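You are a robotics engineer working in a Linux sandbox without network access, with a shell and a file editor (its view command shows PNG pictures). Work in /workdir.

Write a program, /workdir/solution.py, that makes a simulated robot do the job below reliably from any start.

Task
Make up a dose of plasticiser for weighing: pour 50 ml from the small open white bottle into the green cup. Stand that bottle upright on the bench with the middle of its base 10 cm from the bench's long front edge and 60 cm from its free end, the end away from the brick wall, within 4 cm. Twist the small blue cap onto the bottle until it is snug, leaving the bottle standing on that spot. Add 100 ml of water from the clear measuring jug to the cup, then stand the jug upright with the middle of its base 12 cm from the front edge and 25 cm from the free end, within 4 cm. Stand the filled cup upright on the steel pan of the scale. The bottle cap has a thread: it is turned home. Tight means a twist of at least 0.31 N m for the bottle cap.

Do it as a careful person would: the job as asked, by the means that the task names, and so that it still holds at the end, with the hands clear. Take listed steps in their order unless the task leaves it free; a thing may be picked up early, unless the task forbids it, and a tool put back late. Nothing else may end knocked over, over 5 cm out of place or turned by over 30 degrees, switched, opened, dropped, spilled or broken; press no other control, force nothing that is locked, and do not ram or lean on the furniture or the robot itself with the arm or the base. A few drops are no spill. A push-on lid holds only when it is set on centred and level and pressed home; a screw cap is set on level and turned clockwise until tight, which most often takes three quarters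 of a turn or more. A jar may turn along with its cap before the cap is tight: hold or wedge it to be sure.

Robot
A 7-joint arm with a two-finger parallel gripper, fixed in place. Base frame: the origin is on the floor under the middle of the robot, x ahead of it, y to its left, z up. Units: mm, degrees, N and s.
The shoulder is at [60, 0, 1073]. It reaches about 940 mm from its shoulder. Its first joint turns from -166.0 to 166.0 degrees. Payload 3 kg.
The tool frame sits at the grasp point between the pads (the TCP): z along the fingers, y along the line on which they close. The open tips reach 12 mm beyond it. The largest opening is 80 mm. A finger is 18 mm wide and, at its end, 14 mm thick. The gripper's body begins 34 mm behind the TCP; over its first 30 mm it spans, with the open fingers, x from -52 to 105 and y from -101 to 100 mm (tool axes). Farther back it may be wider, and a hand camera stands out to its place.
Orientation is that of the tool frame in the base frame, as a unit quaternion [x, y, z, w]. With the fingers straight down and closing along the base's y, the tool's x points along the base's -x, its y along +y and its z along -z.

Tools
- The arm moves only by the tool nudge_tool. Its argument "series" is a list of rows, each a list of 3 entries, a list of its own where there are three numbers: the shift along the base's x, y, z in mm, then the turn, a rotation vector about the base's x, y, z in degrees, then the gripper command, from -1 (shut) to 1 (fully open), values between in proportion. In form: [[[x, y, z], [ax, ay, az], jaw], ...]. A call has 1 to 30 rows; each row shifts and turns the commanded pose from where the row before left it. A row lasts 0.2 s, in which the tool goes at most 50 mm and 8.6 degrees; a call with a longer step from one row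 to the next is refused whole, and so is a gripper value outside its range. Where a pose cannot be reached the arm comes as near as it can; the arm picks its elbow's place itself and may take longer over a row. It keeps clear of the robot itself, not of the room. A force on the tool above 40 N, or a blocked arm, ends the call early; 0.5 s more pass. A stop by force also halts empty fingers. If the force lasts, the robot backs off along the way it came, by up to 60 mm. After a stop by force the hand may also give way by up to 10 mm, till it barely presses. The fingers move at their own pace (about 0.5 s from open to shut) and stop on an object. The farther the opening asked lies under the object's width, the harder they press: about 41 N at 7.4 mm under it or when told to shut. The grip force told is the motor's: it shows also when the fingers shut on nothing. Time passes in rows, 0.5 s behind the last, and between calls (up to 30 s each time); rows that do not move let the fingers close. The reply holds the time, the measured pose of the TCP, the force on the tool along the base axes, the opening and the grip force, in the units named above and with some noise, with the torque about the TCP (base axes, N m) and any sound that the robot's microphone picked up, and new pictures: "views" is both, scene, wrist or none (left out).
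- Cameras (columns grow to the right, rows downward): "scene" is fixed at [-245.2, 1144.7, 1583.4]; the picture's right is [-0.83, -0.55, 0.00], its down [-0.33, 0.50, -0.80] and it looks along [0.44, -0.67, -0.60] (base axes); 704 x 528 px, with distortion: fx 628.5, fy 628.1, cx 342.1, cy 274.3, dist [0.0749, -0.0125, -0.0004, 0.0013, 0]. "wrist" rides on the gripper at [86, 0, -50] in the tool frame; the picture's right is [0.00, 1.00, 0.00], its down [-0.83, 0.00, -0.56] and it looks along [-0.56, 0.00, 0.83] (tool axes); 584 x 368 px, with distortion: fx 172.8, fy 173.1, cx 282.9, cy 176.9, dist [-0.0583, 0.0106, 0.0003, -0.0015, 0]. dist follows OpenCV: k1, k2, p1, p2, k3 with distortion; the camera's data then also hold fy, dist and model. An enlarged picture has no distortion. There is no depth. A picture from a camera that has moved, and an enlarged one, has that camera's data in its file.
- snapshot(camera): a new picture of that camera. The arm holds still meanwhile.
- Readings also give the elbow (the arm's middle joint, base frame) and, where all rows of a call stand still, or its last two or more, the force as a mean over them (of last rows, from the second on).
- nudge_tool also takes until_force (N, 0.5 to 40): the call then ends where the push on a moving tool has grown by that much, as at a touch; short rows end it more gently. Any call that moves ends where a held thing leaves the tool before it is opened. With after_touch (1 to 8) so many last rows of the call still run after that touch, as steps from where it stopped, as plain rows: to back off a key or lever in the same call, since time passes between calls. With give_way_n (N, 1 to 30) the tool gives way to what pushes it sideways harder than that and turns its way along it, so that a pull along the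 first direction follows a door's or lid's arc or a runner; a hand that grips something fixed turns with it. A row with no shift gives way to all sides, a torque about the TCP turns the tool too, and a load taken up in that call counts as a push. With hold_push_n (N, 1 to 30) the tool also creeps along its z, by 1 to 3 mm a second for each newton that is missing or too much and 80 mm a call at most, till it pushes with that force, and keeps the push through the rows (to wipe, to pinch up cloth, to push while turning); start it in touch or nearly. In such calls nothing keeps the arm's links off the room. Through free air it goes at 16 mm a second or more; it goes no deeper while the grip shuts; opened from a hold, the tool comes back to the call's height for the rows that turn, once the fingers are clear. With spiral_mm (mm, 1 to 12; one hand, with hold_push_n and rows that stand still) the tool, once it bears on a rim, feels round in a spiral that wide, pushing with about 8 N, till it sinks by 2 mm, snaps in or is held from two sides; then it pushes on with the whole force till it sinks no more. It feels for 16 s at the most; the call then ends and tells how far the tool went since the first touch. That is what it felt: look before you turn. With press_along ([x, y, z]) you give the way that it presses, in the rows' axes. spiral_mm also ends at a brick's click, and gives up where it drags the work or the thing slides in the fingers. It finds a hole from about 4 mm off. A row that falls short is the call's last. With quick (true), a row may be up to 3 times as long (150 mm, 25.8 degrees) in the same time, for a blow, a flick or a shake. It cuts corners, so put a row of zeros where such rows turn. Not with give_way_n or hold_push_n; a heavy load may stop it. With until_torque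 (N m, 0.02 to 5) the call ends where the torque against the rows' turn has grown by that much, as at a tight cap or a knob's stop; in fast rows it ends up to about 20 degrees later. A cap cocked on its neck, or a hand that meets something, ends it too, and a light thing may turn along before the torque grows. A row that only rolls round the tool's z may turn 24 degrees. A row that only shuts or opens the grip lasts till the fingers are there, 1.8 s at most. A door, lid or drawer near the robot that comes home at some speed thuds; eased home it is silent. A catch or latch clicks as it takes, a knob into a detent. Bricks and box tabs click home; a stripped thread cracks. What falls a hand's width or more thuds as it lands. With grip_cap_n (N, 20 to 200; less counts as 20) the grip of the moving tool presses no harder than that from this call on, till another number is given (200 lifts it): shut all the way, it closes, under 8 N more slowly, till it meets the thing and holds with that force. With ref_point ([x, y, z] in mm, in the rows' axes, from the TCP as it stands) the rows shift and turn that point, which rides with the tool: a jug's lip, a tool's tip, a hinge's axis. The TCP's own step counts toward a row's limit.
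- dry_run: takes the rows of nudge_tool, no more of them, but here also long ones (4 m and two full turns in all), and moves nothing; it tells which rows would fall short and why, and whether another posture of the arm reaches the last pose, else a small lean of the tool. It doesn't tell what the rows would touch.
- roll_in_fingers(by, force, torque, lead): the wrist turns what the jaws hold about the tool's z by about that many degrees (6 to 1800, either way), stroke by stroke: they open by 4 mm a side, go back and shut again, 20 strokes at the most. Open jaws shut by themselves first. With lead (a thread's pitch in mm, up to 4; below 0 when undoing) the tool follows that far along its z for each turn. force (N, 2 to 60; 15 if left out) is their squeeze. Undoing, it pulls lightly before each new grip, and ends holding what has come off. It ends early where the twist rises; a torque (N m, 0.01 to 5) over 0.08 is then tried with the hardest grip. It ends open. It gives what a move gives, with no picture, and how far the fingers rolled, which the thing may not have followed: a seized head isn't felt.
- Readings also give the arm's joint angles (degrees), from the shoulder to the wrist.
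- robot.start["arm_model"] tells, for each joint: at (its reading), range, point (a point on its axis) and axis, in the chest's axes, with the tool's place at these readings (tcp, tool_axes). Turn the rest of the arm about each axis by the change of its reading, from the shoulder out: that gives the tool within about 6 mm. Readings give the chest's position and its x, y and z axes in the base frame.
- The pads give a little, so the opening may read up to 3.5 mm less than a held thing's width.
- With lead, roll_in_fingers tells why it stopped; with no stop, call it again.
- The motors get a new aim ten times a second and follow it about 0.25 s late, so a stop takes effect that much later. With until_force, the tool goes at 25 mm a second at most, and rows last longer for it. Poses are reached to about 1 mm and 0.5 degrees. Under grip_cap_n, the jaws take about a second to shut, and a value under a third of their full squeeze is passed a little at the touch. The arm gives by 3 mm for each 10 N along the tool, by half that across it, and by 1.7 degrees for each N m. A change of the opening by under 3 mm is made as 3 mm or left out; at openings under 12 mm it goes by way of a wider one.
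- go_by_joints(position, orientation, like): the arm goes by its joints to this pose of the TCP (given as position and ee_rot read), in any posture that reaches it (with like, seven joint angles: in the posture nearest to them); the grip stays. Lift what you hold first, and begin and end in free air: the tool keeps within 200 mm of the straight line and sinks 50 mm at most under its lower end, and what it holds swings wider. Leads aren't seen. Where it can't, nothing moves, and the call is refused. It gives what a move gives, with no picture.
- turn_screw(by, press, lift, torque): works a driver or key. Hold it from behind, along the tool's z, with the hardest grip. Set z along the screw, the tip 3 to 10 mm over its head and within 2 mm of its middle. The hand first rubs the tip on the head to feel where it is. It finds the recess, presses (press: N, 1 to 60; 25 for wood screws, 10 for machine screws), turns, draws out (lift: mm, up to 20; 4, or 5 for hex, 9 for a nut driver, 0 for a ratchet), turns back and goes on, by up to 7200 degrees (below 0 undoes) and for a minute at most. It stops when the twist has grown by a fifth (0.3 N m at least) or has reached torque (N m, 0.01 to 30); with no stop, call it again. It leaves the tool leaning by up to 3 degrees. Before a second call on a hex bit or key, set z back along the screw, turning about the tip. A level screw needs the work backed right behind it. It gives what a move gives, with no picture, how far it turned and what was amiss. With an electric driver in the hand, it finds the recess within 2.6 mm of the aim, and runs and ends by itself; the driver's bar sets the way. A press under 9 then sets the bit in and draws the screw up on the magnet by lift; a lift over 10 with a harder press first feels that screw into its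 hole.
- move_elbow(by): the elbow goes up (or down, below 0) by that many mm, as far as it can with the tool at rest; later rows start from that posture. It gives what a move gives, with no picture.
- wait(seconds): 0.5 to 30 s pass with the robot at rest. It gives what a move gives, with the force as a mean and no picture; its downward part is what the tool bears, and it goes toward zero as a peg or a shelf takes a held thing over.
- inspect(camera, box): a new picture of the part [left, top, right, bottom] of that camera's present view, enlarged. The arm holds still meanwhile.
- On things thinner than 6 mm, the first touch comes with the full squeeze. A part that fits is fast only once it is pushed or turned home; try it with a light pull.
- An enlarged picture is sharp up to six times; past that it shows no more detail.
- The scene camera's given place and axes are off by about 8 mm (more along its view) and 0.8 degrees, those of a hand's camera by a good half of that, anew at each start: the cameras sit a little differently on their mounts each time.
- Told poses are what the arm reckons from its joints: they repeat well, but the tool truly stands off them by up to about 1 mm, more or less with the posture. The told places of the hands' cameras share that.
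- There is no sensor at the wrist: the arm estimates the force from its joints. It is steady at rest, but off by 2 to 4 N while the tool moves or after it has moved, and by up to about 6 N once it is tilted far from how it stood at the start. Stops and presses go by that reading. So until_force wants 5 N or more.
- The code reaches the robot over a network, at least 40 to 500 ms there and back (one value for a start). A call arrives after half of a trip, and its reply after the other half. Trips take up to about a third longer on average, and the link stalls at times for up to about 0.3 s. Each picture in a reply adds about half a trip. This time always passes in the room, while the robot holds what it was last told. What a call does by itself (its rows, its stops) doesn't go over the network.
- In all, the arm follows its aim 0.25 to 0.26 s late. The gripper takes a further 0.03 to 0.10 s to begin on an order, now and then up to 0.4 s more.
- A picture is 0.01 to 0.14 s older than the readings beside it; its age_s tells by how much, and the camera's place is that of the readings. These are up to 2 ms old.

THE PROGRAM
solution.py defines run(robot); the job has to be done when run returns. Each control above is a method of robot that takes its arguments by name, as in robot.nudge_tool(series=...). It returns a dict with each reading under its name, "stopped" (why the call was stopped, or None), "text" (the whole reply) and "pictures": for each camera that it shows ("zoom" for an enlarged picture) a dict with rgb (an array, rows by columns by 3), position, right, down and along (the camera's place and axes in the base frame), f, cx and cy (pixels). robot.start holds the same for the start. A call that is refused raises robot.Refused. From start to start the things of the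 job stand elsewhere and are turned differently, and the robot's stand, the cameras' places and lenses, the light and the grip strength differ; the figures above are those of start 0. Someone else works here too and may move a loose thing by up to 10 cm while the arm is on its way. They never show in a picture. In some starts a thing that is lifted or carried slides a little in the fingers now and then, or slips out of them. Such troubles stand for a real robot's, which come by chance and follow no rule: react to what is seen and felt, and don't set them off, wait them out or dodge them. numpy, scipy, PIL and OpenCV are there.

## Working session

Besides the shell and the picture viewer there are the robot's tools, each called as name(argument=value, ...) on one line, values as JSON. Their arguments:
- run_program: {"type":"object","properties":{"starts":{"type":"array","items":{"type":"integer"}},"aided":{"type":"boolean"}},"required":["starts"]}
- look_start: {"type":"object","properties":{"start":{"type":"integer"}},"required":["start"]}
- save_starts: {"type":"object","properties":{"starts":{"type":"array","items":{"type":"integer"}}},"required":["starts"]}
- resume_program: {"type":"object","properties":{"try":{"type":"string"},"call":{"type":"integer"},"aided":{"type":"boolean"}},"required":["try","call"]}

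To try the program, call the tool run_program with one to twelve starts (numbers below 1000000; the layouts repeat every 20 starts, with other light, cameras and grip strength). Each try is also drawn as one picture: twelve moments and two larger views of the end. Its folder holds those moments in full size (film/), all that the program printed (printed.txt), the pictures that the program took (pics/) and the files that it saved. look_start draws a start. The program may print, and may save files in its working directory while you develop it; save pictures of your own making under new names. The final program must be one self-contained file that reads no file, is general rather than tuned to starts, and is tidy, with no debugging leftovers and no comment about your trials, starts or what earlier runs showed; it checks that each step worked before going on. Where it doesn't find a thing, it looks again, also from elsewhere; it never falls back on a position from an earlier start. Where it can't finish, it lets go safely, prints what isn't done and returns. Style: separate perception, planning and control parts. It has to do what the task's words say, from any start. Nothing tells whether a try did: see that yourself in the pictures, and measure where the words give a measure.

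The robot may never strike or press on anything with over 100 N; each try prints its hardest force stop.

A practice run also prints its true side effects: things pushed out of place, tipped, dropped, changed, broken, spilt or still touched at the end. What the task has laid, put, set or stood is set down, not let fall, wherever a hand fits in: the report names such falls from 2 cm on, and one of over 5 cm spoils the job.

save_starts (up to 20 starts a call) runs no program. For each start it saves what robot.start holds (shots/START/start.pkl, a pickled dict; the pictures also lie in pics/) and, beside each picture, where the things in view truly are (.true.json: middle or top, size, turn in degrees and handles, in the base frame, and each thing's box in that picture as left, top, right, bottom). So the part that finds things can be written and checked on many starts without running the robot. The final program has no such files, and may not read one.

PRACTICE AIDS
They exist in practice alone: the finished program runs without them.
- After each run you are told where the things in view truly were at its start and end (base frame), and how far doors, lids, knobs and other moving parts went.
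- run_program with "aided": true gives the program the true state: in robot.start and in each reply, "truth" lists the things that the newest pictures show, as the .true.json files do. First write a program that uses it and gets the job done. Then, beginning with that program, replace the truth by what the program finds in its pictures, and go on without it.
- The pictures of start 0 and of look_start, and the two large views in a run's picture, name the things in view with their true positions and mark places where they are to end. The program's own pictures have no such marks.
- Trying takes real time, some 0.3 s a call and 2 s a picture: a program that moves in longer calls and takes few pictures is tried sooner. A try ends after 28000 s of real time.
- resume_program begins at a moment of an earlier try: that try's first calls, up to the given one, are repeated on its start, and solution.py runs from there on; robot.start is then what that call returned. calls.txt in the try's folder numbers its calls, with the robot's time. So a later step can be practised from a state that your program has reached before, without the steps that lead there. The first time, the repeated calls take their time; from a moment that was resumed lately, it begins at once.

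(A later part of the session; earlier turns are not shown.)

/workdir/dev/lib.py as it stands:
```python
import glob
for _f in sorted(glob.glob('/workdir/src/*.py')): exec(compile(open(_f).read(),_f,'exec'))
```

```bash
cd /workdir; cat src/45_observer.py src/40_control.py; cat dev/tail_log.py; cat dev/build.py; ls dev runs | head -100
```

```text
class Observer:
    """Takes the hand's camera to where it can see, and keeps the scene up to date."""

    LOOK_HEIGHT = 370.0
    ALONG_THE_BENCH = (250.0, 500.0, 750.0, 1000.0)

    def __init__(self, arm, planner):
        self.arm, self.planner, self.scene = arm, planner, planner.scene
        first = arm.robot.start["pictures"]["wrist"]
        self.mount = Mount(np.linalg.inv(arm.tool) @ camera_pose(first))
        self.camera = self.view_of(first)
        self.yaws = []

    def view_of(self, picture):
        return View(picture, self.mount, self.arm.gap)

    def wide(self):
        return self.view_of(self.arm.robot.snapshot(camera="wrist")["pictures"]["wrist"])

    def enlarged(self, low, high):
        size = np.array(self.camera.hidden.shape[::-1])
        half = np.clip((np.clip(high, 0, size) - np.clip(low, 0, size)) / 2.0, size / 12.0, size / 2.0)
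        middle = np.clip((np.clip(high, 0, size) + np.clip(low, 0, size)) / 2.0, half, size - half)
        box = np.round(np.r_[middle - half, middle + half]).astype(int).tolist()
        return self.view_of(self.arm.robot.inspect(camera="wrist", box=box)["pictures"]["zoom"])

    def doubled(self):
        """The middle of the picture, twice as large."""
        size = np.array(self.camera.hidden.shape[::-1])
        return self.enlarged(size * 0.24, size * 0.74)

    def close_up(self, points):
        self.camera.told = self.arm.tool @ self.mount.in_tool
        pixels = self.camera.project(points)
        return self.enlarged(pixels.min(0) - 4.0, pixels.max(0) + 4.0)

    def close_up_of(self, name, foot, margin=16.0):
        extra = 40.0 * (name == "jug")
        return self.close_up(np.vstack([foot + circle(radius + margin + extra * (height > 0.0), 12) + height * UP
                                        for radius, height in OUTLINE[name]]))

    def go_to_view(self, camera, target):
        """Aim the camera at a target, turned otherwise than for the last looks; tells whether it could."""
        way = self.planner.way_to_view(self.arm.joints, camera, target, self.arm.gap, self.yaws[-3:])
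        if way is not None:
            self.arm.swing(way)
            self.yaws.append(bearing((self.arm.tool @ self.mount.in_tool)[:3, 1]))
        return way is not None

    def go_over(self, place, height=LOOK_HEIGHT):
        """Look down on a place, from nearer to the robot if it must be."""
        inward = heading(bearing(ARM_FOOT - place))
        return any(self.go_to_view(place + (height + rise) * UP + back * inward, place)
                   for rise, back in ((0.0, 0.0), (0.0, 90.0), (60.0, -60.0), (0.0, 180.0)))

    # ---- the things of the job

    def face(self, name):
        """What a thing is told by, and how high over its foot that is: a capped bottle by its cap."""
        return ("cap", CAP_HOME * UP) if name == "bottle" and self.scene.capped else (name, 0.0 * UP)

    def confirm(self, name, foot, yaw=None, reach=8.0, held=None, strictness=1.0):
        """Take a close look where a thing should stand and note it if it does. Gives that picture, or None."""
        shape, rise = self.face(name)
        view = self.close_up_of(shape, foot + rise)
        if held is not None:
            view = view.without_thing(*held)
        foot, yaw, rating = fit_thing(view, shape, foot + rise, yaw, reach)
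        if rating < strictness * LEAST_SUPPORT[shape] or (shape == "bottle" and not has_dark_mouth(view, foot)):
            return None
        self.scene.foot[name], self.scene.yaw[name] = foot - rise, yaw
        return view

    def spot(self, name, view=None, held=None):
        """Seek a thing from where the arm is; tells whether it was seen."""
        scene = self.scene
        if name in scene.foot and self.confirm(name, scene.foot[name], held=held):
            return True
        view = view or self.wide()
        if held is not None:
            view = view.without_thing(*held)
        shape, rise = self.face(name)
        level = scene.foot[name][2] if name in scene.foot else BENCH_Z
        frame = pose(rise + (level - BENCH_Z) * UP) @ (scene.bench.frame if scene.bench else pose(BENCH_Z * UP))
        x, y, _ = eye_in(frame, view)
        xs = np.arange(max(x - 350.0, 10.0) if scene.bench else x - 350.0, x + 350.0, 2.0)
        ys = np.arange(10.0, 340.0, 2.0) if scene.bench and level < PAN_Z else np.arange(y - 350.0, y + 350.0, 2.0)
        found = likely_feet(view, shape, frame, xs, ys)
        return any(self.confirm(name, foot - rise, reach=12.0, held=held)
                   for foot, _, rating in found if rating > 0.6 * LEAST_SUPPORT[shape])

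    def locate(self, name):
        """Find a thing from above: where it was last seen, else anywhere along the bench."""
        scene = self.scene
        places = [scene.bench.point(u, 140.0) for u in self.ALONG_THE_BENCH]
        if name in scene.foot:
            places = [scene.foot[name]] + sorted(places, key=lambda place: np.linalg.norm(place - scene.foot[name]))
        for place in places:
            if self.go_over(place) and self.spot(name):
                if np.linalg.norm(scene.foot[name] - place) < 60.0 or not self.go_over(scene.foot[name]) or self.spot(name):
                    return scene.foot[name]
        raise Trouble(f"the {name} is not to be seen")

    def check_others(self, name=None, held=None):
        """Follow up the other things in view that no longer stand where they stood."""
        view = self.wide() if held is None else self.wide().without_thing(*held)
        for other, foot in list(self.scene.foot.items()):
            shape, rise = self.face(other)
            shows = np.isfinite(view.sample("light", foot + rise + circle(40.0, 8) + HEIGHT[shape] * UP)).all()
            if other != name and shows:
                if fit_thing(view, shape, foot + rise, self.scene.yaw.get(other))[2] < 0.8 * LEAST_SUPPORT[shape]:
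                    self.spot(other, view, held)

    # ---- the first look round

    def find_cup(self):
        """Bring the camera over the cup, led by the start pictures or else by a look round."""
        level, span = pose(BENCH_Z * UP), np.arange(-900.0, 1000.0, 6.0)
        pictures = self.arm.robot.start["pictures"]
        found = [each for view in (View(pictures["scene"]), self.view_of(pictures["wrist"]))
                 for each in likely_feet(view, "cup", level, span, span)]
        places = [foot for foot, _, rating in sorted(found, key=lambda each: -each[2])[:2] if rating > 0.4]
        around = bearing(self.arm.tool[:3, 3] - ARM_FOOT) + np.array([0.0, 50.0, -50.0, 100.0, -100.0])
        places += list(ARM_FOOT * [1.0, 1.0, 0.0] + BENCH_Z * UP + 430.0 * heading(around))
        for place in places:
            if self.go_over(place, 420.0) and self.spot("cup"):
                if np.linalg.norm(self.scene.foot["cup"] - place) < 100.0 or self.go_over(self.scene.foot["cup"], 420.0):
                    return
        raise Trouble("the cup is not to be seen")

    def find_bench(self):
        """Find the front edge from over the cup and follow it to the free end. Gives the pictures taken.

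        The arm goes on only as far as the edge is seen to run, since a rack stands beyond the end.
        """
        cup, views = self.scene.foot["cup"], []
        for _ in range(3):
            views += [self.doubled(), self.wide()]
            bench, rating = find_front(views[-1], cup)
            if rating > 0.4:
                break
            self.go_over(cup, 450.0)
        else:
            raise Trouble("the bench's front edge is not to be seen")
        self.scene.bench = Bench(bench.point(-900.0, 0.0), bench.yaw)
        along = -260.0
        for _ in range(7):
            if not self.go_over(bench.point(along, 140.0), 390.0):
                break
            views += [self.doubled(), self.wide()]
            abreast = bench.local(views[-1].eye)[0]
            corner, rating = find_corner(views[-1], bench, abreast - 150.0, abreast + 120.0)
            if rating > 0.68:
                self.scene.bench = corner
                return views
            along -= 160.0 if front_support(views[-1], bench, abreast - 130.0, abreast) > 0.6 else 15.0
        self.scene.bench = None
        raise Trouble("the bench's free end is not to be seen")

    def sight_end(self):
        """Find the free end again from right over it, where nothing but the floor shows beyond. Gives that picture."""
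        bench = self.scene.bench
        for u, v, height in ((45.0, 160.0, 340.0), (20.0, 100.0, 400.0), (70.0, 220.0, 400.0), (70.0, 40.0, 300.0)):
            if self.go_to_view(bench.point(u, v, height), bench.point(u, v + 20.0)):
                view = self.wide()
                corner, rating = find_corner(view, bench, -70.0, 70.0)
                if rating > 0.62:
                    self.scene.bench = corner
                    return view
        raise Trouble("the bench's free end is not to be seen from above")

    def find_pan(self):
        bench = self.scene.bench
        for u, v, height in ((340.0, 260.0, 430.0), (450.0, 290.0, 440.0), (260.0, 230.0, 470.0)):
            if self.go_to_view(bench.point(u, v, height), bench.point(u, 520.0, PAN_Z - BENCH_Z)):
                pan, rating = find_pan([self.wide()], bench)
                if rating > 0.6:
                    self.scene.pan = pan
                    return
        raise Trouble("the scale's pan is not to be seen")

    def survey(self):
        """Find the bench, the pan and all things of the job, and learn how the camera sits."""
        scene = self.scene
        self.find_cup()
        views = self.find_bench()
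        self.mount.learn(views[::2], scene.bench)
        end_view = self.sight_end()
        self.find_pan()
        for u, height in ((760.0, 390.0), (580.0, 310.0)):
            if self.go_over(scene.bench.point(u, 130.0), height):
                views += [self.doubled(), self.wide()]
                self.mount.learn(views[-2:-1], scene.bench)
                for name in ("bottle", "cap"):
                    if name not in scene.foot:
                        self.spot(name, views[-1])
        scene.bench = refit_bench(views[1::2], end_view, scene.bench)
        self.spot("cup", views[-1])
        for name in ("cap", "bottle", "jug"):
            if name not in scene.foot:
                self.locate(name)
        scene.surveyed = True


# ======================================================================================
# Control
# ======================================================================================

OPEN = 80.0
SHUT = 0.0
GIVE_TO_TWIST = 1.7                 # degrees for each N m


class Arm:
    """Moves the tool along paths and keeps track of the commanded pose."""

    def __init__(self, robot):
        self.robot = robot
        self.reading = robot.start
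        self.aim = self.tool
        self.opening = robot.start["finger_gap"] if robot.start["gripper_force"] < 5.0 else SHUT

    @property
    def tool(self):
        return pose(self.reading["position"], Rotation.from_quat(self.reading["ee_rot"]).as_rotvec(degrees=True))

    @property
    def joints(self):
        return np.radians(self.reading["joint angles"])

    @property
    def gap(self):
        return self.reading["finger_gap"]

    @property
    def push(self):
        """How hard the tool presses down."""
        return self.reading["force"][2]

    @property
    def torque(self):
        """The twist on the tool about the vertical: the mean of the arm's estimate and of what its give shows."""
        return (self.reading["wrist_torque"][2] + turn_between(self.aim, self.tool)[2] / GIVE_TO_TWIST) / 2.0

    def call(self, control, **arguments):
        try:
            self.reading = getattr(self.robot, control)(**arguments)
        except self.robot.Refused as refusal:
            raise Trouble(f"a move was refused ({refusal})") from refusal

    def send(self, poses, **options):
        """One row for each pose. Gives why the call ended early, or None."""
        jaw = float(np.clip(self.opening / 40.0 - 1.0, -1.0, 1.0))
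        before = np.concatenate([self.aim[None], poses[:-1]])
        shifts, turns = poses[:, :3, 3] - before[:, :3, 3], turn_between(before, poses)
        rows = [[shift.round(3).tolist(), turn.round(3).tolist(), jaw] for shift, turn in zip(shifts, turns)]
        self.call("nudge_tool", series=rows, **options)
        cut = self.reading["stopped"] or ("out of reach" if "out of reach" in self.reading["text"] else None)
        self.aim = self.tool if cut else poses[-1].copy()
        return cut

    def glide(self, path, speed=150.0, turn_speed=30.0):
        """Follow a path with a soft start and stop."""
        path = np.concatenate([self.aim[None], np.reshape(path, (-1, 4, 4))])
        spans = np.maximum(np.linalg.norm(np.diff(path[:, :3, 3], axis=0), axis=1) / speed,
                           np.linalg.norm(turn_between(path[:-1], path[1:]), axis=1) / turn_speed)
        clock = np.concatenate([[0.0], np.cumsum(spans + 1e-6)])
        calls = int(np.ceil(clock[-1] / 5.4))
        count = int(np.ceil(clock[-1] / calls / 0.2)) + (2 if clock[-1] > 0.3 else 0)
        weights = np.minimum(1.0, np.minimum(np.arange(1, count + 1), np.arange(count, 0, -1)) / 3.0)
        for call in range(calls):
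            times = (call + np.cumsum(weights) / weights.sum()) * clock[-1] / calls
            place = np.interp(times, clock, np.arange(len(path)))
            piece = np.minimum(place.astype(int), len(path) - 2)
            cut = self.send(blend(path[piece], path[piece + 1], place - piece))
            if cut:
                raise Trouble(f"a move was cut short ({cut})")

    def shift(self, offset, speed=100.0):
        self.glide(pose(offset) @ self.aim, speed)

    def press(self, offset, force=6.0, step=2.0):
        """Creep along an offset until the tool meets something; tells whether it did."""
        count = int(np.clip(np.ceil(np.linalg.norm(offset) / step), 1, 30))
        path = blend(self.aim, pose(offset) @ self.aim, np.arange(1, count + 1) / count)
        return self.send(path, until_force=force) is not None

    def bear_down(self, force, slack=2.0):
        """Press down with this force, giving way to the side; tells whether the tool does with its hold kept."""
        gap = self.gap
        for _ in range(10):
            if abs(force - self.push) < slack:
                return True
            aside = np.r_[self.reading["force"][:2], 0.0]
            step = 0.15 * aside * (np.linalg.norm(aside) > 2.5) - np.clip(0.37 * (force - self.push), -12.0, 7.0) * UP
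            if self.send(np.stack([pose(step) @ self.aim] * 5)) or self.gap < gap - 1.5:
                break
        return False

    def twist(self, angle, drop=0.0, step=8.0):
        """Turn the tool clockwise about the vertical while it sinks. Gives why that ended early, or None."""
        count = int(np.ceil(abs(angle) / step))
        centre = self.aim[:3, 3]
        return self.send(np.array([pose(centre - share * drop * UP, -share * angle * UP) @ pose(-centre) @ self.aim
                                   for share in np.arange(1, count + 1) / count]))

    def grip(self, opening):
        self.opening = opening
        self.send(np.stack([self.aim] * 2))

    def swing(self, way):
        """Go by the joints through these postures, in hops short enough to stay on the planned way."""
        for end in way:
            hops = int(np.ceil(np.abs(end - self.joints).max() / np.radians(70.0) + 1e-6))
            for joints in np.linspace(self.joints, end, hops + 1)[1:]:
                self.hop(joints)

    def hop(self, joints):
        """Go to a posture by the joints or, if that is refused, lead the tool along the same way."""
        path = chain(np.linspace(self.joints, joints, 13)[1:])[:, 7]
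        try:
            self.call("go_by_joints", position=path[-1, :3, 3].tolist(), like=np.degrees(joints).tolist(),
                      orientation=Rotation.from_matrix(path[-1, :3, :3]).as_quat().tolist())
        except Trouble:
            self.glide(path)
            return
        self.aim = self.tool
        if self.reading["stopped"]:
            raise Trouble(f"a move was cut short ({self.reading['stopped']})")

    def rest(self, seconds):
        self.call("wait", seconds=float(seconds))
import pickle, traceback
np.set_printoptions(precision=2,suppress=True,linewidth=200)
class Log:
    def __init__(s,robot):
        s._r=robot; s.start=robot.start; s.Refused=robot.Refused; s.log=[('start',{},s._strip(robot.start))]; s.notes=[]
    def _strip(s,r):
        d={k:v for k,v in r.items() if k!='pictures'}
        d['cams']={c:{k:v for k,v in p.items() if k!='rgb'} for c,p in r.get('pictures',{}).items()}
        return d
    def __getattr__(s,n):
        f=getattr(s._r,n)
        def g(**k):
            r=f(**k); s.log.append((n,k,s._strip(r)))
            if r.get('heard'): note('HEARD',r['heard'])
            if r.get('stopped') and 'until_force' not in k: note('STOP',r['stopped'][:90],r.get('force'))
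            return r
        return g
_S={}
def note(*a): _S['f'].write(f"{len(_S['r'].log)-1} "+' '.join(str(x) for x in a)+'\n'); _S['f'].flush()
def _wrap(owner,name,after):
    f=owner[name] if isinstance(owner,dict) else getattr(owner,name)
    def g(*a,**k):
        r=f(*a,**k); after(r,*a,**k); return r
    if isinstance(owner,dict): owner[name]=g
    else: setattr(owner,name,g)
_G=globals()
_wrap(_G,'fit_held',lambda r,v,n,h,l=None: note('held',n,r[0].round(1),round(r[1],2),round(r[2],2)))
_wrap(_G,'fit_thing',lambda r,v,n,f,yaw=None,reach=6.: note(' fit',n,(r[0]-f)[:2].round(1),round(r[1],1),round(r[2],2)) if v.lens[0,0]>180 and _S['j'].scene.pan is not None else None)
_wrap(_G,'fit_mouth',lambda r,v,f: note('mouth',r[0][:2],(r[0]-f)[:2],round(r[1],2)))
_wrap(_G,'read_level',lambda r,v,c: note('level',r and round(r,2),r and round(cup_volume(r),1)))
_wrap(Handler,'watch_hold',lambda r,h: note('SLID') if r else None)
_wrap(Handler,'go_to_hover',lambda r,h,p: note('plan',r and (r.grip.name,round(r.merit,2),np.linalg.inv(r.grip.held)[:3,3].round(),r.yaw)))
_wrap(Handler,'close_on',lambda r,h,g,k: (note('close',g.name,r,h.arm.gap,h.arm.reading['gripper_force']),_S.setdefault('held',[]).append((len(_S['r'].log),g.name,g.held))))
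_wrap(Doser,'dip',lambda r,d,*a: note('dip',d.name,round(d.tilt,2),round(d.reached,2),d.short))
_wrap(Capper,'turn',lambda r,c,*x,**k: note('twist',x[0],r and round(r,2),c.arm.reading['position'],c.arm.reading['force'],c.arm.reading['wrist_torque'][2],c.arm.reading['joint angles'][6],c.arm.gap))
_wrap(Capper,'seat',lambda r,c,m: note('seated',c.arm.tool[2,3],c.handler.key[:2]-m[:2]))
_wrap(Job,'attempt',lambda r,j,s: note('STEP',r,'t',j.arm.reading['t']))
_wrap(Job,'__init__',lambda r,j,robot: _S.update(j=j))
_run=run
def run(robot):
    robot=Log(robot); _S.update(r=robot,f=open('notes.txt','w'))
    try: _G.get('dev_run',_run)(robot)
    except Exception: print(traceback.format_exc()[-900:])
    finally:
        pickle.dump(robot.log,open('log.pkl','wb')); j=_S['j']; np.save('mount.npy',j.observer.mount.error)
        pickle.dump(dict(held=_S.get('held'),foot=j.scene.foot,yaw=j.scene.yaw,pan=j.scene.pan,bench=j.scene.bench and (j.scene.bench.frame,j.scene.bench.yaw)),open('state.pkl','wb'))
import glob,sys
src=''.join(open(f).read() for f in sorted(glob.glob('/workdir/src/*.py')))
for tail in sys.argv[1:]: src+='\n\n'+open(f'/workdir/dev/{tail}.py').read()
open('/workdir/solution.py','w').write(src); compile(src,'solution.py','exec'); print(len(src.split('\n')),'lines')
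dev:
__pycache__
base.py
build.py
cal.py
data.py
geo.py
held_bottle.pkl
held_jug.pkl
heldset.py
hl.py
kin.py
lib.py
m0.npy
mont.py
plot.py
rd.py
replay.py
showlog.py
tail_cal.py
tail_cal2.py
tail_cal3.py
tail_cap.py
tail_flow.py
tail_full.py
tail_log.py
tail_refuse.py
tail_survey.py
tail_twist.py
verify.py
world.py

runs:
002_start0
003_start0
004_start0
005_start0
006_start0
007_start0
008_start0
008_start5
009_start5
010_start5
011_start5
013_start24
013_start35
014_start21
014_start22
014_start23
014_start26
014_start27
014_start29
014_start31
014_start32
014_start38
014_start39
015_start21
015_start26
016_start21
016_start24
016_start26
017_start26
017_start5
018_start5
019_start21
019_start26
020_start21
021_start21
022_start26
023_start6
024_start6
025_start7
026_start10
026_start4
027_start21
028_start2
028_start9
029_start2
029_start30
030_start30
030_start42
030_start43
030_start44
030_start48
031_start48
031_start51
031_start52
031_start53
032_start60
032_start67
032_start69
032_start74
033_start75
033_start76
033_start77
033_start78
033_start79
033_start80
034_start42
034_start51
```

```bash
cd /workdir; ls runs | tail -22; cat /tmp/ed.py; cat /tmp/dips.py; for d in runs/*_start82 runs/*_start81 runs/*_start85 runs/*_start86; do echo $d; grep -E "level|dip|SLID|STEP|close |held" $d/notes.txt | cut -c1-110 | head -70; done 2>/dev/null | head -170
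```

```text
034_start74
034_start75
034_start76
034_start79
035_start69
035_start76
036_start21
036_start26
036_start32
036_start44
036_start51
036_start69
036_start74
036_start75
037_start44
037_start75
038_start81
038_start82
038_start83
038_start84
038_start85
038_start86
def sub(path, old, new, count=1):
    path='/workdir/'+path; s=open(path).read(); assert old in s, (path, old); open(path,'w').write(s.replace(old,new,count))
import sys,re; sys.path.insert(0,'/workdir/dev')
from lib import *
caps={n:capacity(n) for n in ('bottle','jug')}
cap=lambda n,t: np.interp(t,*caps[n])
rows=[]
for f in sorted(glob.glob('/workdir/runs/03[0-38-9]_start*/notes.txt')+glob.glob('/workdir/runs/04*_start*/notes.txt')):
    vol=None; dip=None; slid=False; seq=[]
    for line in open(f):
        w=line.split()
        if w[1]=='dip' and len(w)==6 and w[4][0].isdigit(): dip=(w[2],float(w[3]),float(w[4]),w[5]=='True'); slid=False
        elif w[1] in('SLID','close'): slid=True
        elif w[1]=='level' and w[2]!='None':
            v=float(w[3])
            if dip and vol is not None:
                seq.append(f"{dip[0][0]}{'s' if dip[3] else 'L'}{'*' if slid else ''} {cap(dip[0],dip[1])-cap(dip[0],dip[2]):.0f}>{v-vol:.1f}")
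            vol=v; dip=None
    print(f.split('/')[-2][-7:],' | '.join(s for s in seq if s[1]=='s' or float(s.split('>')[1])>3),'END',vol)
runs/038_start82
32 STEP None t 39.4
48 held bottle [ 0.4  0.6 -2.3  0.3] 0.86 0.38
49 close bottle True 69.7 24.5
52 held bottle [0. 0. 0. 0.] 0.63 0.0
53 level 4.35 0.0
58 dip bottle 75.0 77.88 False
59 held bottle [0. 0. 0. 0.] 0.63 0.0
60 level 4.35 0.0
65 dip bottle 77.88 80.75 False
66 held bottle [0.  0.  0.4 0. ] 0.63 0.0
67 level 4.35 0.0
72 dip bottle 80.75 83.38 False
73 held bottle [-10.8   0.    3.1   1.6] 0.61 0.55
73 SLID
75 level 6.33 8.5
78 held bottle [-10.8   0.    3.1   1.6] 0.81 0.0
80 held bottle [-10.4   0.    3.5   1.9] 0.83 0.01
99 held bottle [ 1.4  0.6 -1.6  0.3] 0.86 0.65
100 close bottle True 68.5 24.6
101 STOP stopped in row 9: the held thing left the tool; the commanded pose is now the measured one [1.1, -3.2
117 held bottle [ 1.4  0.3 -1.3  0.3] 0.86 0.66
118 close bottle True 68.9 24.4
121 held bottle [-29.6   0.    7.4   5. ] 0.63 0.59
121 SLID
123 level 6.3 8.3
126 held bottle [-28.9   0.    6.9   5. ] 0.78 0.03
128 held bottle [-29.    0.    7.    5.2] 0.77 0.03
149 held bottle [ 0.   0.3 -2.6 -0.5] 0.83 0.31
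150 close bottle True 69.7 24.3
153 held bottle [0.4 0.  0.7 0.6] 0.62 0.02
154 level 6.28 8.3
159 dip bottle 80.56 82.81 False
160 held bottle [-16.2   0.    4.3   4.7] 0.61 0.51
160 SLID
162 level 6.42 8.9
165 held bottle [-15.9   0.    4.6   6.5] 0.73 0.03
167 held bottle [-15.8   0.    4.6   6.5] 0.78 0.04
188 held bottle [ 0.4  0.6 -1.3  0.3] 0.87 0.29
189 close bottle True 68.9 24.2
192 held bottle [-0.4  0.  -0.4 -0.3] 0.6 -0.0
193 level 6.32 8.5
198 dip bottle 80.56 82.58 False
199 held bottle [-0.6  0.   1.4  3. ] 0.56 0.17
199 SLID
201 level 6.21 8.0
206 dip bottle 80.56 82.56 False
207 held bottle [-0.6  0.   1.6  3.3] 0.57 0.01
208 level 8.67 18.7
213 dip bottle 82.56 84.06 False
214 held bottle [-4.6  0.   4.   6.3] 0.65 0.64
214 SLID
216 level 8.79 19.3
221 dip bottle 81.16 82.25 False
222 held bottle [-8.8  0.   6.8 14.2] 0.67 0.63
222 SLID
224 level 8.75 19.1
227 held bottle [-8.4  0.   6.8 14.3] 0.78 0.0
229 held bottle [-8.8  0.   6.8 14.2] 0.81 0.0
246 held bottle [ 1.   0.9 -2.   0. ] 0.86 0.62
247 close bottle True 69.7 24.4
250 held bottle [0. 0. 0. 0.] 0.66 0.0
251 level 8.78 19.2
256 dip bottle 81.16 82.7 False
257 held bottle [0. 0. 0. 0.] 0.65 0.0
258 level 9.66 23.1
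263 dip bottle 82.7 83.96 False
264 held bottle [0. 0. 0. 0.] 0.64 0.0
265 level 13.86 42.1
270 dip bottle 83.96 84.88 True
271 held bottle [-1.   0.   1.   2.1] 0.57 0.34
runs/038_start81
34 STEP None t 38.3
48 held bottle [ 0.6  0.6 -0.4  0.2] 0.83 0.55
49 close bottle True 68.2 38.9
52 held bottle [0.  0.  0.4 0.3] 0.67 0.01
53 level 4.35 0.0
58 dip bottle 75.0 77.64 False
59 held bottle [0.3 0.  0.6 3.3] 0.56 0.17
59 SLID
61 level 4.35 0.0
66 dip bottle 75.0 77.95 False
67 held bottle [0.3 0.  0.6 3.3] 0.51 0.0
68 level 4.35 0.0
73 dip bottle 77.95 80.49 False
74 held bottle [0.3 0.  0.6 3.3] 0.49 0.0
75 level 4.35 0.0
80 dip bottle 80.49 83.22 False
81 held bottle [-3.6  0.   1.4  3.6] 0.52 0.31
81 SLID
83 level 11.44 31.0
88 dip bottle 82.9 84.64 True
89 held bottle [-12.5   0.    3.2   4.1] 0.62 0.57
89 SLID
91 level 14.03 42.8
94 held bottle [-12.5   0.    3.2   4.1] 0.75 0.0
96 held bottle [-12.5   0.    3.2   4.1] 0.77 0.0
119 held bottle [ 0.6  0.6 -1.   0.5] 0.81 0.6
120 close bottle True 68.2 39.6
123 held bottle [ 0.   0.   0.  -0.3] 0.67 0.03
124 level 14.06 43.0
129 dip bottle 82.35 83.08 True
130 held bottle [-1.  0.  0.  0.] 0.63 0.22
131 level 14.07 43.0
136 dip bottle 83.08 83.78 True
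137 held bottle [-4.1  0.   1.8  1.7] 0.51 0.37
137 SLID
139 level 13.87 42.1
144 dip bottle 82.38 83.19 True
145 held bottle [-4.4  0.   2.   2.3] 0.5 0.01
146 level 14.09 43.1
151 dip bottle 83.15 84.22 True
152 held bottle [-31.6   0.    3.1  -1.4] 0.53 0.51
152 SLID
154 level 14.02 42.8
157 held bottle [-7.1  0.   5.8 10.7] 0.57 0.19
157 SLID
159 held bottle [-7.1  0.   6.2 10.8] 0.63 0.0
176 held bottle [ 0.6  0.6 -1.   0. ] 0.84 0.64
177 close bottle True 68.2 38.9
180 held bottle [0. 0. 0. 0.] 0.71 0.0
181 level 14.04 42.9
186 dip bottle 82.82 84.23 True
187 held bottle [0.  0.  0.6 1.8] 0.58 0.17
187 SLID
189 level 14.12 43.3
194 dip bottle 82.82 84.07 True
195 held bottle [-0.6  0.   0.4  0.8] 0.5 0.09
196 level 14.14 43.4
201 dip bottle 84.07 85.35 True
202 held bottle [-4.  0.  5. 10.] 0.49 0.42
202 SLID
204 level None None
207 held bottle [-4.   0.   5.  10.1] 0.61 0.0
209 held bottle [-4.   0.   5.  10.1] 0.63 0.0
230 held bottle [ 0.6  0.6 -1.   0. ] 0.8 0.38
231 close bottle True 68.2 38.8
234 held bottle [-4.4  0.  -1.  -3.7] 0.61 0.39
234 SLID
236 level 14.1 43.2
241 dip bottle 82.82 84.12 True
242 held bottle [-4.4  0.  -1.  -3.7] 0.66 0.0
runs/038_start85
36 STEP None t 40.5
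51 held bottle [-1.  -0.6  0.4  0.6] 0.87 0.36
52 close bottle True 69.4 27.2
55 held bottle [0. 0. 0. 0.] 0.7 0.0
56 level 6.65 9.9
61 dip bottle 75.0 77.38 False
62 held bottle [0. 0. 0. 0.] 0.7 0.0
63 level 4.35 0.0
68 dip bottle 77.38 79.41 False
69 held bottle [ 0.   0.  -0.4  0. ] 0.69 0.0
70 level 4.35 0.0
75 dip bottle 79.41 81.55 False
76 held bottle [-1.  0.  1.  6.] 0.65 0.53
76 SLID
78 level 6.27 8.2
83 dip bottle 78.01 80.42 False
84 held bottle [-1.3  0.   2.   9. ] 0.61 0.19
84 SLID
86 level None None
89 held bottle [-1.3  0.   2.   9. ] 0.76 0.0
91 held bottle [-1.4  0.   1.5  8.7] 0.78 0.0
108 held bottle [ 0.  -1.2 -0.6  0.6] 0.87 0.31
109 close bottle True 68.0 28.0
112 held bottle [-11.9   0.    2.4  -0.4] 0.66 0.48
112 SLID
114 level 4.35 0.0
117 held bottle [-11.5   0.    2.4  -0.1] 0.84 0.01
```

```bash
cd /workdir; cat src/26_close.py; python3 /tmp/dips.py; grep -E "level|dip|SLID|STEP" runs/038_start85/notes.txt | cut -c1-110 | head -70; cat runs/038_start85/printed.txt
```

```text
# ---- close looks: what the hand holds, the bottle's mouth, the level in the cup

CUP_FLOOR = 4.35                    # the height from which the level counts
CUP_INNER = (36.8, 0.153)           # the inner radius there, and its growth with height
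LEAST_READABLE = 10.0               # less does not cover the floor

# How far a held thing may have sunk in the fingers, and how far it may have swung.
SLIDE_RANGE = {"bottle": ((0.0, 10.0, 20.0, 30.0), (0.0, 12.0, 24.0, 36.0)),
               "jug": ((0.0, 10.0, 18.0), (-24.0, -12.0, 0.0, 12.0, 24.0)),
               "cap": ((0.0, 8.0), (-12.0, 0.0, 12.0))}


def mouth_edges():
    ring = circle(1.0, 72)
    return [Edge("light", (MOUTH_RADIUS - 1.0) * ring + HEIGHT["bottle"] * UP, -ring, 0.5)]


def fit_mouth(view, foot):
    """The bottle's foot as its mouth shows it, and the support for that."""
    key, rating = np.r_[foot, 0.0, 0.0], 0.0
    for width, step, count in ((1.2, 0.8, 7), (0.6, 0.25, 3)):
        key, rating = best_of(lambda keys: support(view, mouth_edges(), stance(keys), width),
                              key, [step, step, 0, 0, 0], count, 2)
    return key[:3], rating


def contours_in_hand(name, eye):
    """The lines of a held thing that show to an eye in its frame. From so close, the jug's water hides its foot."""
    if name == "jug":
        return [jug_contour(eye, foot=False)]
    rings = [ring(radius, height, 2 * int(radius + 6.0)) for radius, height in OUTLINE[name]]
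    outer = Contour(flanks(name, eye, 3.0) + (rings[1::2] if name == "bottle" else rings))
    outer.keep(~is_hidden(name, outer.points * [1.03, 1.03, 1.0], eye, np.arange(3.0, 120.0, 2.0)))
    if name == "cap":
        return [outer]
    (bore, low), (_, high) = INNER[name][-2:]
    throat = Contour([ring(bore, low, 44)])
    at_mouth = throat.points + (eye - throat.points) * (high - low) / max(eye[2] - low, 1.0)
    return [outer, Contour([ring(bore, high, 44)]), throat.keep(np.hypot(*at_mouth[:, :2].T) < bore - 0.7)]


def slid(slides, held):
    """Poses in the tool after slides on the pads: shifts along x, y and z, then a turn about y."""
    slides = np.atleast_2d(slides)
    frames = np.tile(np.eye(4), (len(slides), 1, 1))
    frames[:, :3, :3] = Rotation.from_rotvec(slides[:, 3:] * [0.0, 1.0, 0.0], degrees=True).as_matrix()
    frames[:, :3, 3] = (frames[:, :3, :3] @ slides[:, :3, None])[..., 0]
    return frames @ held


def fit_held(view, name, held, last=None):
    """How a held thing has slid from a pose in the tool: (slide, support, gain in support over the last slide).

    With no last slide the thing has only just been gripped, and the fit is a fine one. Later it is
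    sought wherever it may have sunk and swung to without falling.
    """
    fresh = last is None
    last = np.zeros(4) if fresh else last
    down = -np.array([held[0, 2], 0.0, held[2, 2], 0.0]) / np.hypot(held[0, 2], held[2, 2])
    aside = np.array([down[2], 0.0, -down[0], 0.0])

    def rater(near, scale):
        contours = contours_in_hand(name, eye_in(view.tool @ slid(near, held)[0], view))
        return lambda tried: (support(view, contours, view.tool @ slid(tried, held), scale, 0.3)
                              - 0.005 * np.minimum(np.linalg.norm((tried - last) * [1.0, 2.0, 1.0, 0.6], axis=1), 12.0)
                              - 0.02 * np.maximum(np.abs(tried @ aside) - 4.0, 0.0)
                              - 0.05 * np.maximum(-tried @ down - (3.0 if fresh else 1.0), 0.0))

    found = [last]
    if not fresh:
        seeds = [sink * down + [0.0, 0.0, 0.0, turn] for sink, turn in itertools.product(*SLIDE_RANGE[name])]
        rough = [best_of(rater(seed, 6.0), seed, [2.0, 0.0, 2.0, 2.0], 3, 1) for seed in seeds]
        found += [slide for slide, _ in sorted(rough, key=lambda each: -each[1])[:3]]
    for scale, steps, count in ((2.5, [1.0, 0.6 * fresh, 1.0, 0.8], 3), (1.2, [0.35, 0.3 * fresh, 0.35, 0.3], 2)):
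        found = [best_of(rater(each, scale), each, steps, count, 1)[0] for each in found]
    ratings = [float(rater(each, 1.2)(each[None])[0]) for each in found + [last]]
    best = int(np.argmax(ratings[:-1]))
    return found[best], ratings[best], ratings[best] - ratings[-1]


def cup_volume(level):
    depth = max(level - CUP_FLOOR, 0.0)
    low, high = CUP_INNER[0], CUP_INNER[0] + CUP_INNER[1] * depth
    return np.pi * depth * (low * low + low * high + high * high) / 3000.0


def steps_in(chart, places, span):
    """For each column of a chart, where its steepest rise lies, and whether that is a clear one."""
    rise = np.nan_to_num(chart[2 * span:] - chart[:-2 * span])
    near = np.abs(np.arange(len(rise))[:, None] - rise.argmax(0)) < 2 * span
    weights = np.maximum(rise - 0.6 * rise.max(0), 0.0) * near
    return places[span:-span] @ weights / np.maximum(weights.sum(0), 1e-9), rise.max(0) > 0.15


def true_to_rim(view, cup):
    """The cup's foot, set true to the far part of its rim; None if that doesn't show."""
    ways, offsets = heading(bearing(cup - view.eye) + np.arange(-75.0, 75.1, 2.5)), np.arange(-4.0, 4.0, 0.1)
    rim = cup + (OUTLINE["cup"][-1, 0] + offsets)[:, None, None] * ways + HEIGHT["cup"] * UP
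    offsets, clear = steps_in(-view.sample("green", rim), offsets, 8)
    if clear.mean() < 0.4:
        return None
    fit = least_squares(lambda shift: ways[clear, :2] @ shift - offsets[clear], np.zeros(2), loss="cauchy", f_scale=0.2)
    return cup + np.r_[fit.x, 0.0]


def read_level(view, cup):
    """How high the liquid stands on the cup's far wall; None if that doesn't show.

    The level is found where the green begins. A wet film greys the wall above it, so it is then
    measured as the step in brightness, in those columns where nothing is mirrored in the liquid.
    """
    cup = true_to_rim(view, cup)
    if cup is None:
        return None
    ways, heights = heading(bearing(cup - view.eye) + np.arange(-50.0, 50.1, 2.0)), np.arange(CUP_FLOOR - 6.0, 70.0, 0.1)
    wall = cup + (CUP_INNER[0] + CUP_INNER[1] * (heights - CUP_FLOOR))[:, None, None] * ways + heights[:, None, None] * UP
    wall = wall[:, np.isfinite(view.sample("green", wall)).all(0)]
    if wall.shape[1] < 0.4 * len(ways):
        return None
    levels, clear = steps_in(view.sample("green", wall), heights, 15)
    if clear.mean() < 0.4:
        return CUP_FLOOR
    rough = float(np.median(levels[clear]))
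    near = np.abs(heights - rough) < 4.5
    bright = np.exp(view.sample("light", wall[near]))
    bright /= bright[-1]
    dark = np.argsort(bright[heights[near] < rough - 1.0].max(0))[:len(ways) // 3]
    levels, clear = steps_in(bright[:, dark], heights[near], 8)
    return float(np.median(levels[clear])) if clear.mean() > 0.5 else rough
start30  END 150.8
start42  END 152.7
start43  END 148.2
start44  END 147.2
start48  END 277.2
start48  END 145.4
start51  END 146.2
start52  END 150.6
start53  END 147.6
start60 bL 37>25.2 | bL 20>11.1 | bs 16>11.4 | bs* -1>0.3 END 36.3
start67 bL 39>20.6 | bL 20>25.4 | bs 2>-0.7 | bs 6>1.1 | bs 8>6.2 | jL 87>60.4 | jL 29>30.1 | js 7>3.0 | js 6>2.4 | js 6>2.9 END 151.1
start69 bL 36>12.0 | bL 29>30.3 | bs 9>1.5 | bs 4>3.7 | bs 1>0.4 | jL* 75>53.5 | jL 33>32.1 | js 9>2.5 | js 11>5.1 | js 10>3.6 | js 5>3.6 END 148.2
start74 bL* 35>6.0 | bL 36>8.0 | bL 31>32.3 | bs 9>3.4 | bs 4>1.9 | jL 78>29.1 | jL 56>44.9 | jL 13>9.7 | js 12>6.8 | js 10>6.9 END 147.4
start75 bL 36>21.8 | bL 19>9.4 | bs* 28>-0.5 | bs 30>6.2 | bs 22>13.2 | jL 80>20.0 | jL 65>62.4 | js 13>5.5 | js 7>6.9 | js 4>5.7 END 148.6
start76 bL 32>16.9 | bL 20>17.8 | bs 20>13.9 | jL 85>30.4 | jL 54>57.0 | js 11>7.1 | js 5>3.1 | js 4>0.2 END 143.9
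start77 bL 38>14.3 | bL 19>25.3 | bs* 19>-0.7 | bs 12>1.8 | bs* 15>10.0 | jL 76>18.2 | jL 62>75.7 | js* 9>0.3 | js 8>1.9 | js 7>3.5 END 149.8
start78 bL 32>3.1 | bL 43>4.4 | bL 30>19.2 | bL 13>13.0 | bs 18>9.6 | bs* 7>-0.7 | jL 81>40.7 | jL 48>39.8 | js* 19>13.0 | js 4>4.7 END 140.7
start79 bL 34>28.0 | bL 13>14.7 | bs 10>3.2 | bs 1>0.5 | bs 7>2.8 | jL 83>11.2 | jL 73>68.2 | jL 14>15.1 | js 7>2.1 | js -3>0.3 | js 3>2.1 END 149.0
start80 bL 24>13.0 | bL 25>15.4 | bL 19>13.1 | bs* 14>-1.1 | bs 11>0.5 | bs 21>11.6 | jL 78>31.3 | jL 54>53.1 | js 7>4.3 | js 9>6.4 | js 1>1.2 | js 2>2.7 END 152.9
start81 bL* 41>31.0 | bs* 26>11.8 | bs 11>0.0 | bs* 10>-0.9 | bs 12>1.0 | bs* 16>-0.3 | bs* 21>0.4 | bs 19>0.1 | bs* 19>-0.2 | bs 19>0.0 | bs 17>-0.1 | bs 17>0.4 | bs 13>-0.2 | bs* 11>8.7 | jL 80>75.8 | jL* 13>12.5 | js 15>4.0 | js 11>5.8 | js 5>4.3 END 155.1
start82 bL* 39>8.5 | bL 30>10.7 | bL 23>3.9 | bL 19>19.0 | bs* 14>-0.1 | bs* 11>0.9 | bs 18>1.3 | bs 18>11.3 | jL 78>56.1 | jL 27>17.8 | jL 17>15.9 | js 8>3.4 | js 9>5.0 END 154.0
start83 bL 41>24.5 | bL 14>11.3 | bs 14>12.9 END 48.7
start84 bL 36>16.9 | bL 19>11.7 | bL 10>17.2 | bs* 3>1.3 END 47.1
start85 bL* 32>8.2 | bL 34>20.3 | bL 18>17.8 | bs 10>10.0 | jL 83>73.1 | jL 18>14.7 | js 11>3.9 | js* 11>6.2 END 142.9
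start86 bL 36>17.3 | bL 26>17.2 | bs 20>15.1 | jL 82>47.8 | jL 38>35.6 | js 15>6.4 | js 10>7.0 | js -1>2.2 END 146.0
36 STEP None t 40.5
56 level 6.65 9.9
61 dip bottle 75.0 77.38 False
63 level 4.35 0.0
68 dip bottle 77.38 79.41 False
70 level 4.35 0.0
75 dip bottle 79.41 81.55 False
76 SLID
78 level 6.27 8.2
83 dip bottle 78.01 80.42 False
84 SLID
86 level None None
112 SLID
114 level 4.35 0.0
145 level 4.35 0.0
150 dip bottle 78.01 80.44 False
152 level 4.35 0.0
157 dip bottle 80.44 82.72 False
159 level 9.03 20.3
164 dip bottle 82.72 83.92 False
166 level 13.0 38.1
171 dip bottle 83.92 84.59 True
173 level 15.16 48.1
173 STEP 48 ml t 347.7
175 SLID
185 STEP 3 mm off t 371.8
305 STEP 0.42 N m, 10 mm off t 567.9
323 level 14.77 46.3
328 dip jug 54.0 57.58 False
330 level 14.73 46.1
335 dip jug 57.58 60.95 False
337 level 14.49 45.0
342 dip jug 60.95 65.47 False
344 level 29.4 118.1
349 dip jug 65.47 66.56 False
351 level 32.2 132.8
356 dip jug 66.56 67.23 True
358 level 32.95 136.7
363 dip jug 67.18 67.89 True
364 SLID
366 level 34.11 142.9
366 STEP 97 ml t 720.3
377 STEP 5 mm off t 743.5
403 STEP 23 mm from the pan's middle t 793.1
410 STEP bottle 10 mm off, jug 5 mm off t 804.1
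Done: find the bench and the things.
Mishap: the level in the cup is not to be seen.
Mishap: the bottle no longer sits as it was gripped.
Done: pour the plasticiser (48 ml).
Done: stand the bottle on its spot (3 mm off).
Done: cap the bottle (0.42 N m, 10 mm off).
Done: add the water (97 ml).
Done: stand the jug on its spot (5 mm off).
Done: stand the cup on the scale (23 mm from the pan's middle).
Done: check that all is in place (bottle 10 mm off, jug 5 mm off).
```

```bash
cd /workdir; grep -E "level|dip|SLID|STEP|held" runs/038_start82/notes.txt | cut -c1-110 | sed -n 62,110p; ls runs/038_start85 runs/038_start85/pics | head -60
```

```text
265 level 13.86 42.1
270 dip bottle 83.96 84.88 True
271 held bottle [-1.   0.   1.   2.1] 0.57 0.34
271 SLID
273 level 13.84 42.0
278 dip bottle 82.59 83.35 True
279 held bottle [-4.7  0.   1.6  2.3] 0.59 0.52
279 SLID
281 level 14.03 42.9
286 dip bottle 83.1 84.3 True
287 held bottle [-4.8  0.   1.7  2.4] 0.63 0.0
288 level 14.31 44.2
293 dip bottle 84.24 85.45 True
294 held bottle [-4.8  0.   1.7  2.4] 0.64 0.01
295 level 16.75 55.5
295 STEP 56 ml t 661.4
297 held bottle [-4.6  0.   1.6  2.4] 0.85 0.01
299 held bottle [-4.8  0.   1.7  2.4] 0.85 0.01
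305 STEP 2 mm off t 684.0
320 held cap [-1.3  0.6 -0.4 -0.5] 0.91 0.73
333 held cap [0.6 0.  1.  1.8] 0.87 0.9
427 STEP 0.36 N m, 13 mm off t 899.6
444 held jug [-2.4  0.6  0.7 -1.9] 0.45 0.08
447 STOP stopped in row 4: the held thing left the tool; the commanded pose is now the measured one [1.5, -0.5
467 held jug [-1.7 -1.2  1.  -1. ] 0.55 0.11
471 held jug [ 2.   0.   2.7 -1.1] 0.46 0.13
472 level 16.79 55.7
477 dip jug 54.0 57.91 False
478 held jug [2.4 0.  2.4 0.2] 0.46 0.12
479 level 16.75 55.5
484 dip jug 57.91 61.71 False
485 held jug [2.7 0.  5.  0.8] 0.47 0.15
485 SLID
487 level 16.8 55.8
492 dip jug 61.71 66.05 False
493 held jug [2.8 0.  5.  1.1] 0.47 0.0
494 level 28.2 111.9
499 dip jug 66.05 67.76 False
500 held jug [3.1 0.  6.6 2.2] 0.46 0.07
501 level 31.63 129.7
506 dip jug 67.76 68.95 False
507 held jug [3.4 0.  6.4 1.9] 0.45 0.06
508 level 34.61 145.6
513 dip jug 68.95 69.53 True
514 held jug [3.  0.  6.4 2.2] 0.46 0.05
515 level 35.23 149.0
520 dip jug 69.49 70.12 True
521 held jug [2.8 0.  6.3 1.9] 0.46 0.05
522 level 36.16 154.0
runs/038_start85:
calls.txt
film
film.png
log.pkl
mount.npy
notes.txt
pics
printed.txt
solution.py
state.pkl

runs/038_start85/pics:
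000_scene.json
000_scene.png
000_wrist.json
000_wrist.png
002_wrist.json
002_wrist.png
003_zoom.json
003_zoom.png
004_zoom.json
004_zoom.png
005_wrist.json
005_wrist.png
009_zoom.json
009_zoom.png
010_wrist.json
010_wrist.png
014_zoom.json
014_zoom.png
015_wrist.json
015_wrist.png
018_wrist.json
018_wrist.png
022_wrist.json
022_wrist.png
026_zoom.json
026_zoom.png
027_wrist.json
027_wrist.png
028_zoom.json
028_zoom.png
029_zoom.json
029_zoom.png
033_zoom.json
033_zoom.png
034_wrist.json
034_wrist.png
035_zoom.json
035_zoom.png
037_wrist.json
037_wrist.png
039_zoom.json
039_zoom.png
043_zoom.json
043_zoom.png
048_zoom.json
048_zoom.png
049_wrist.json
```

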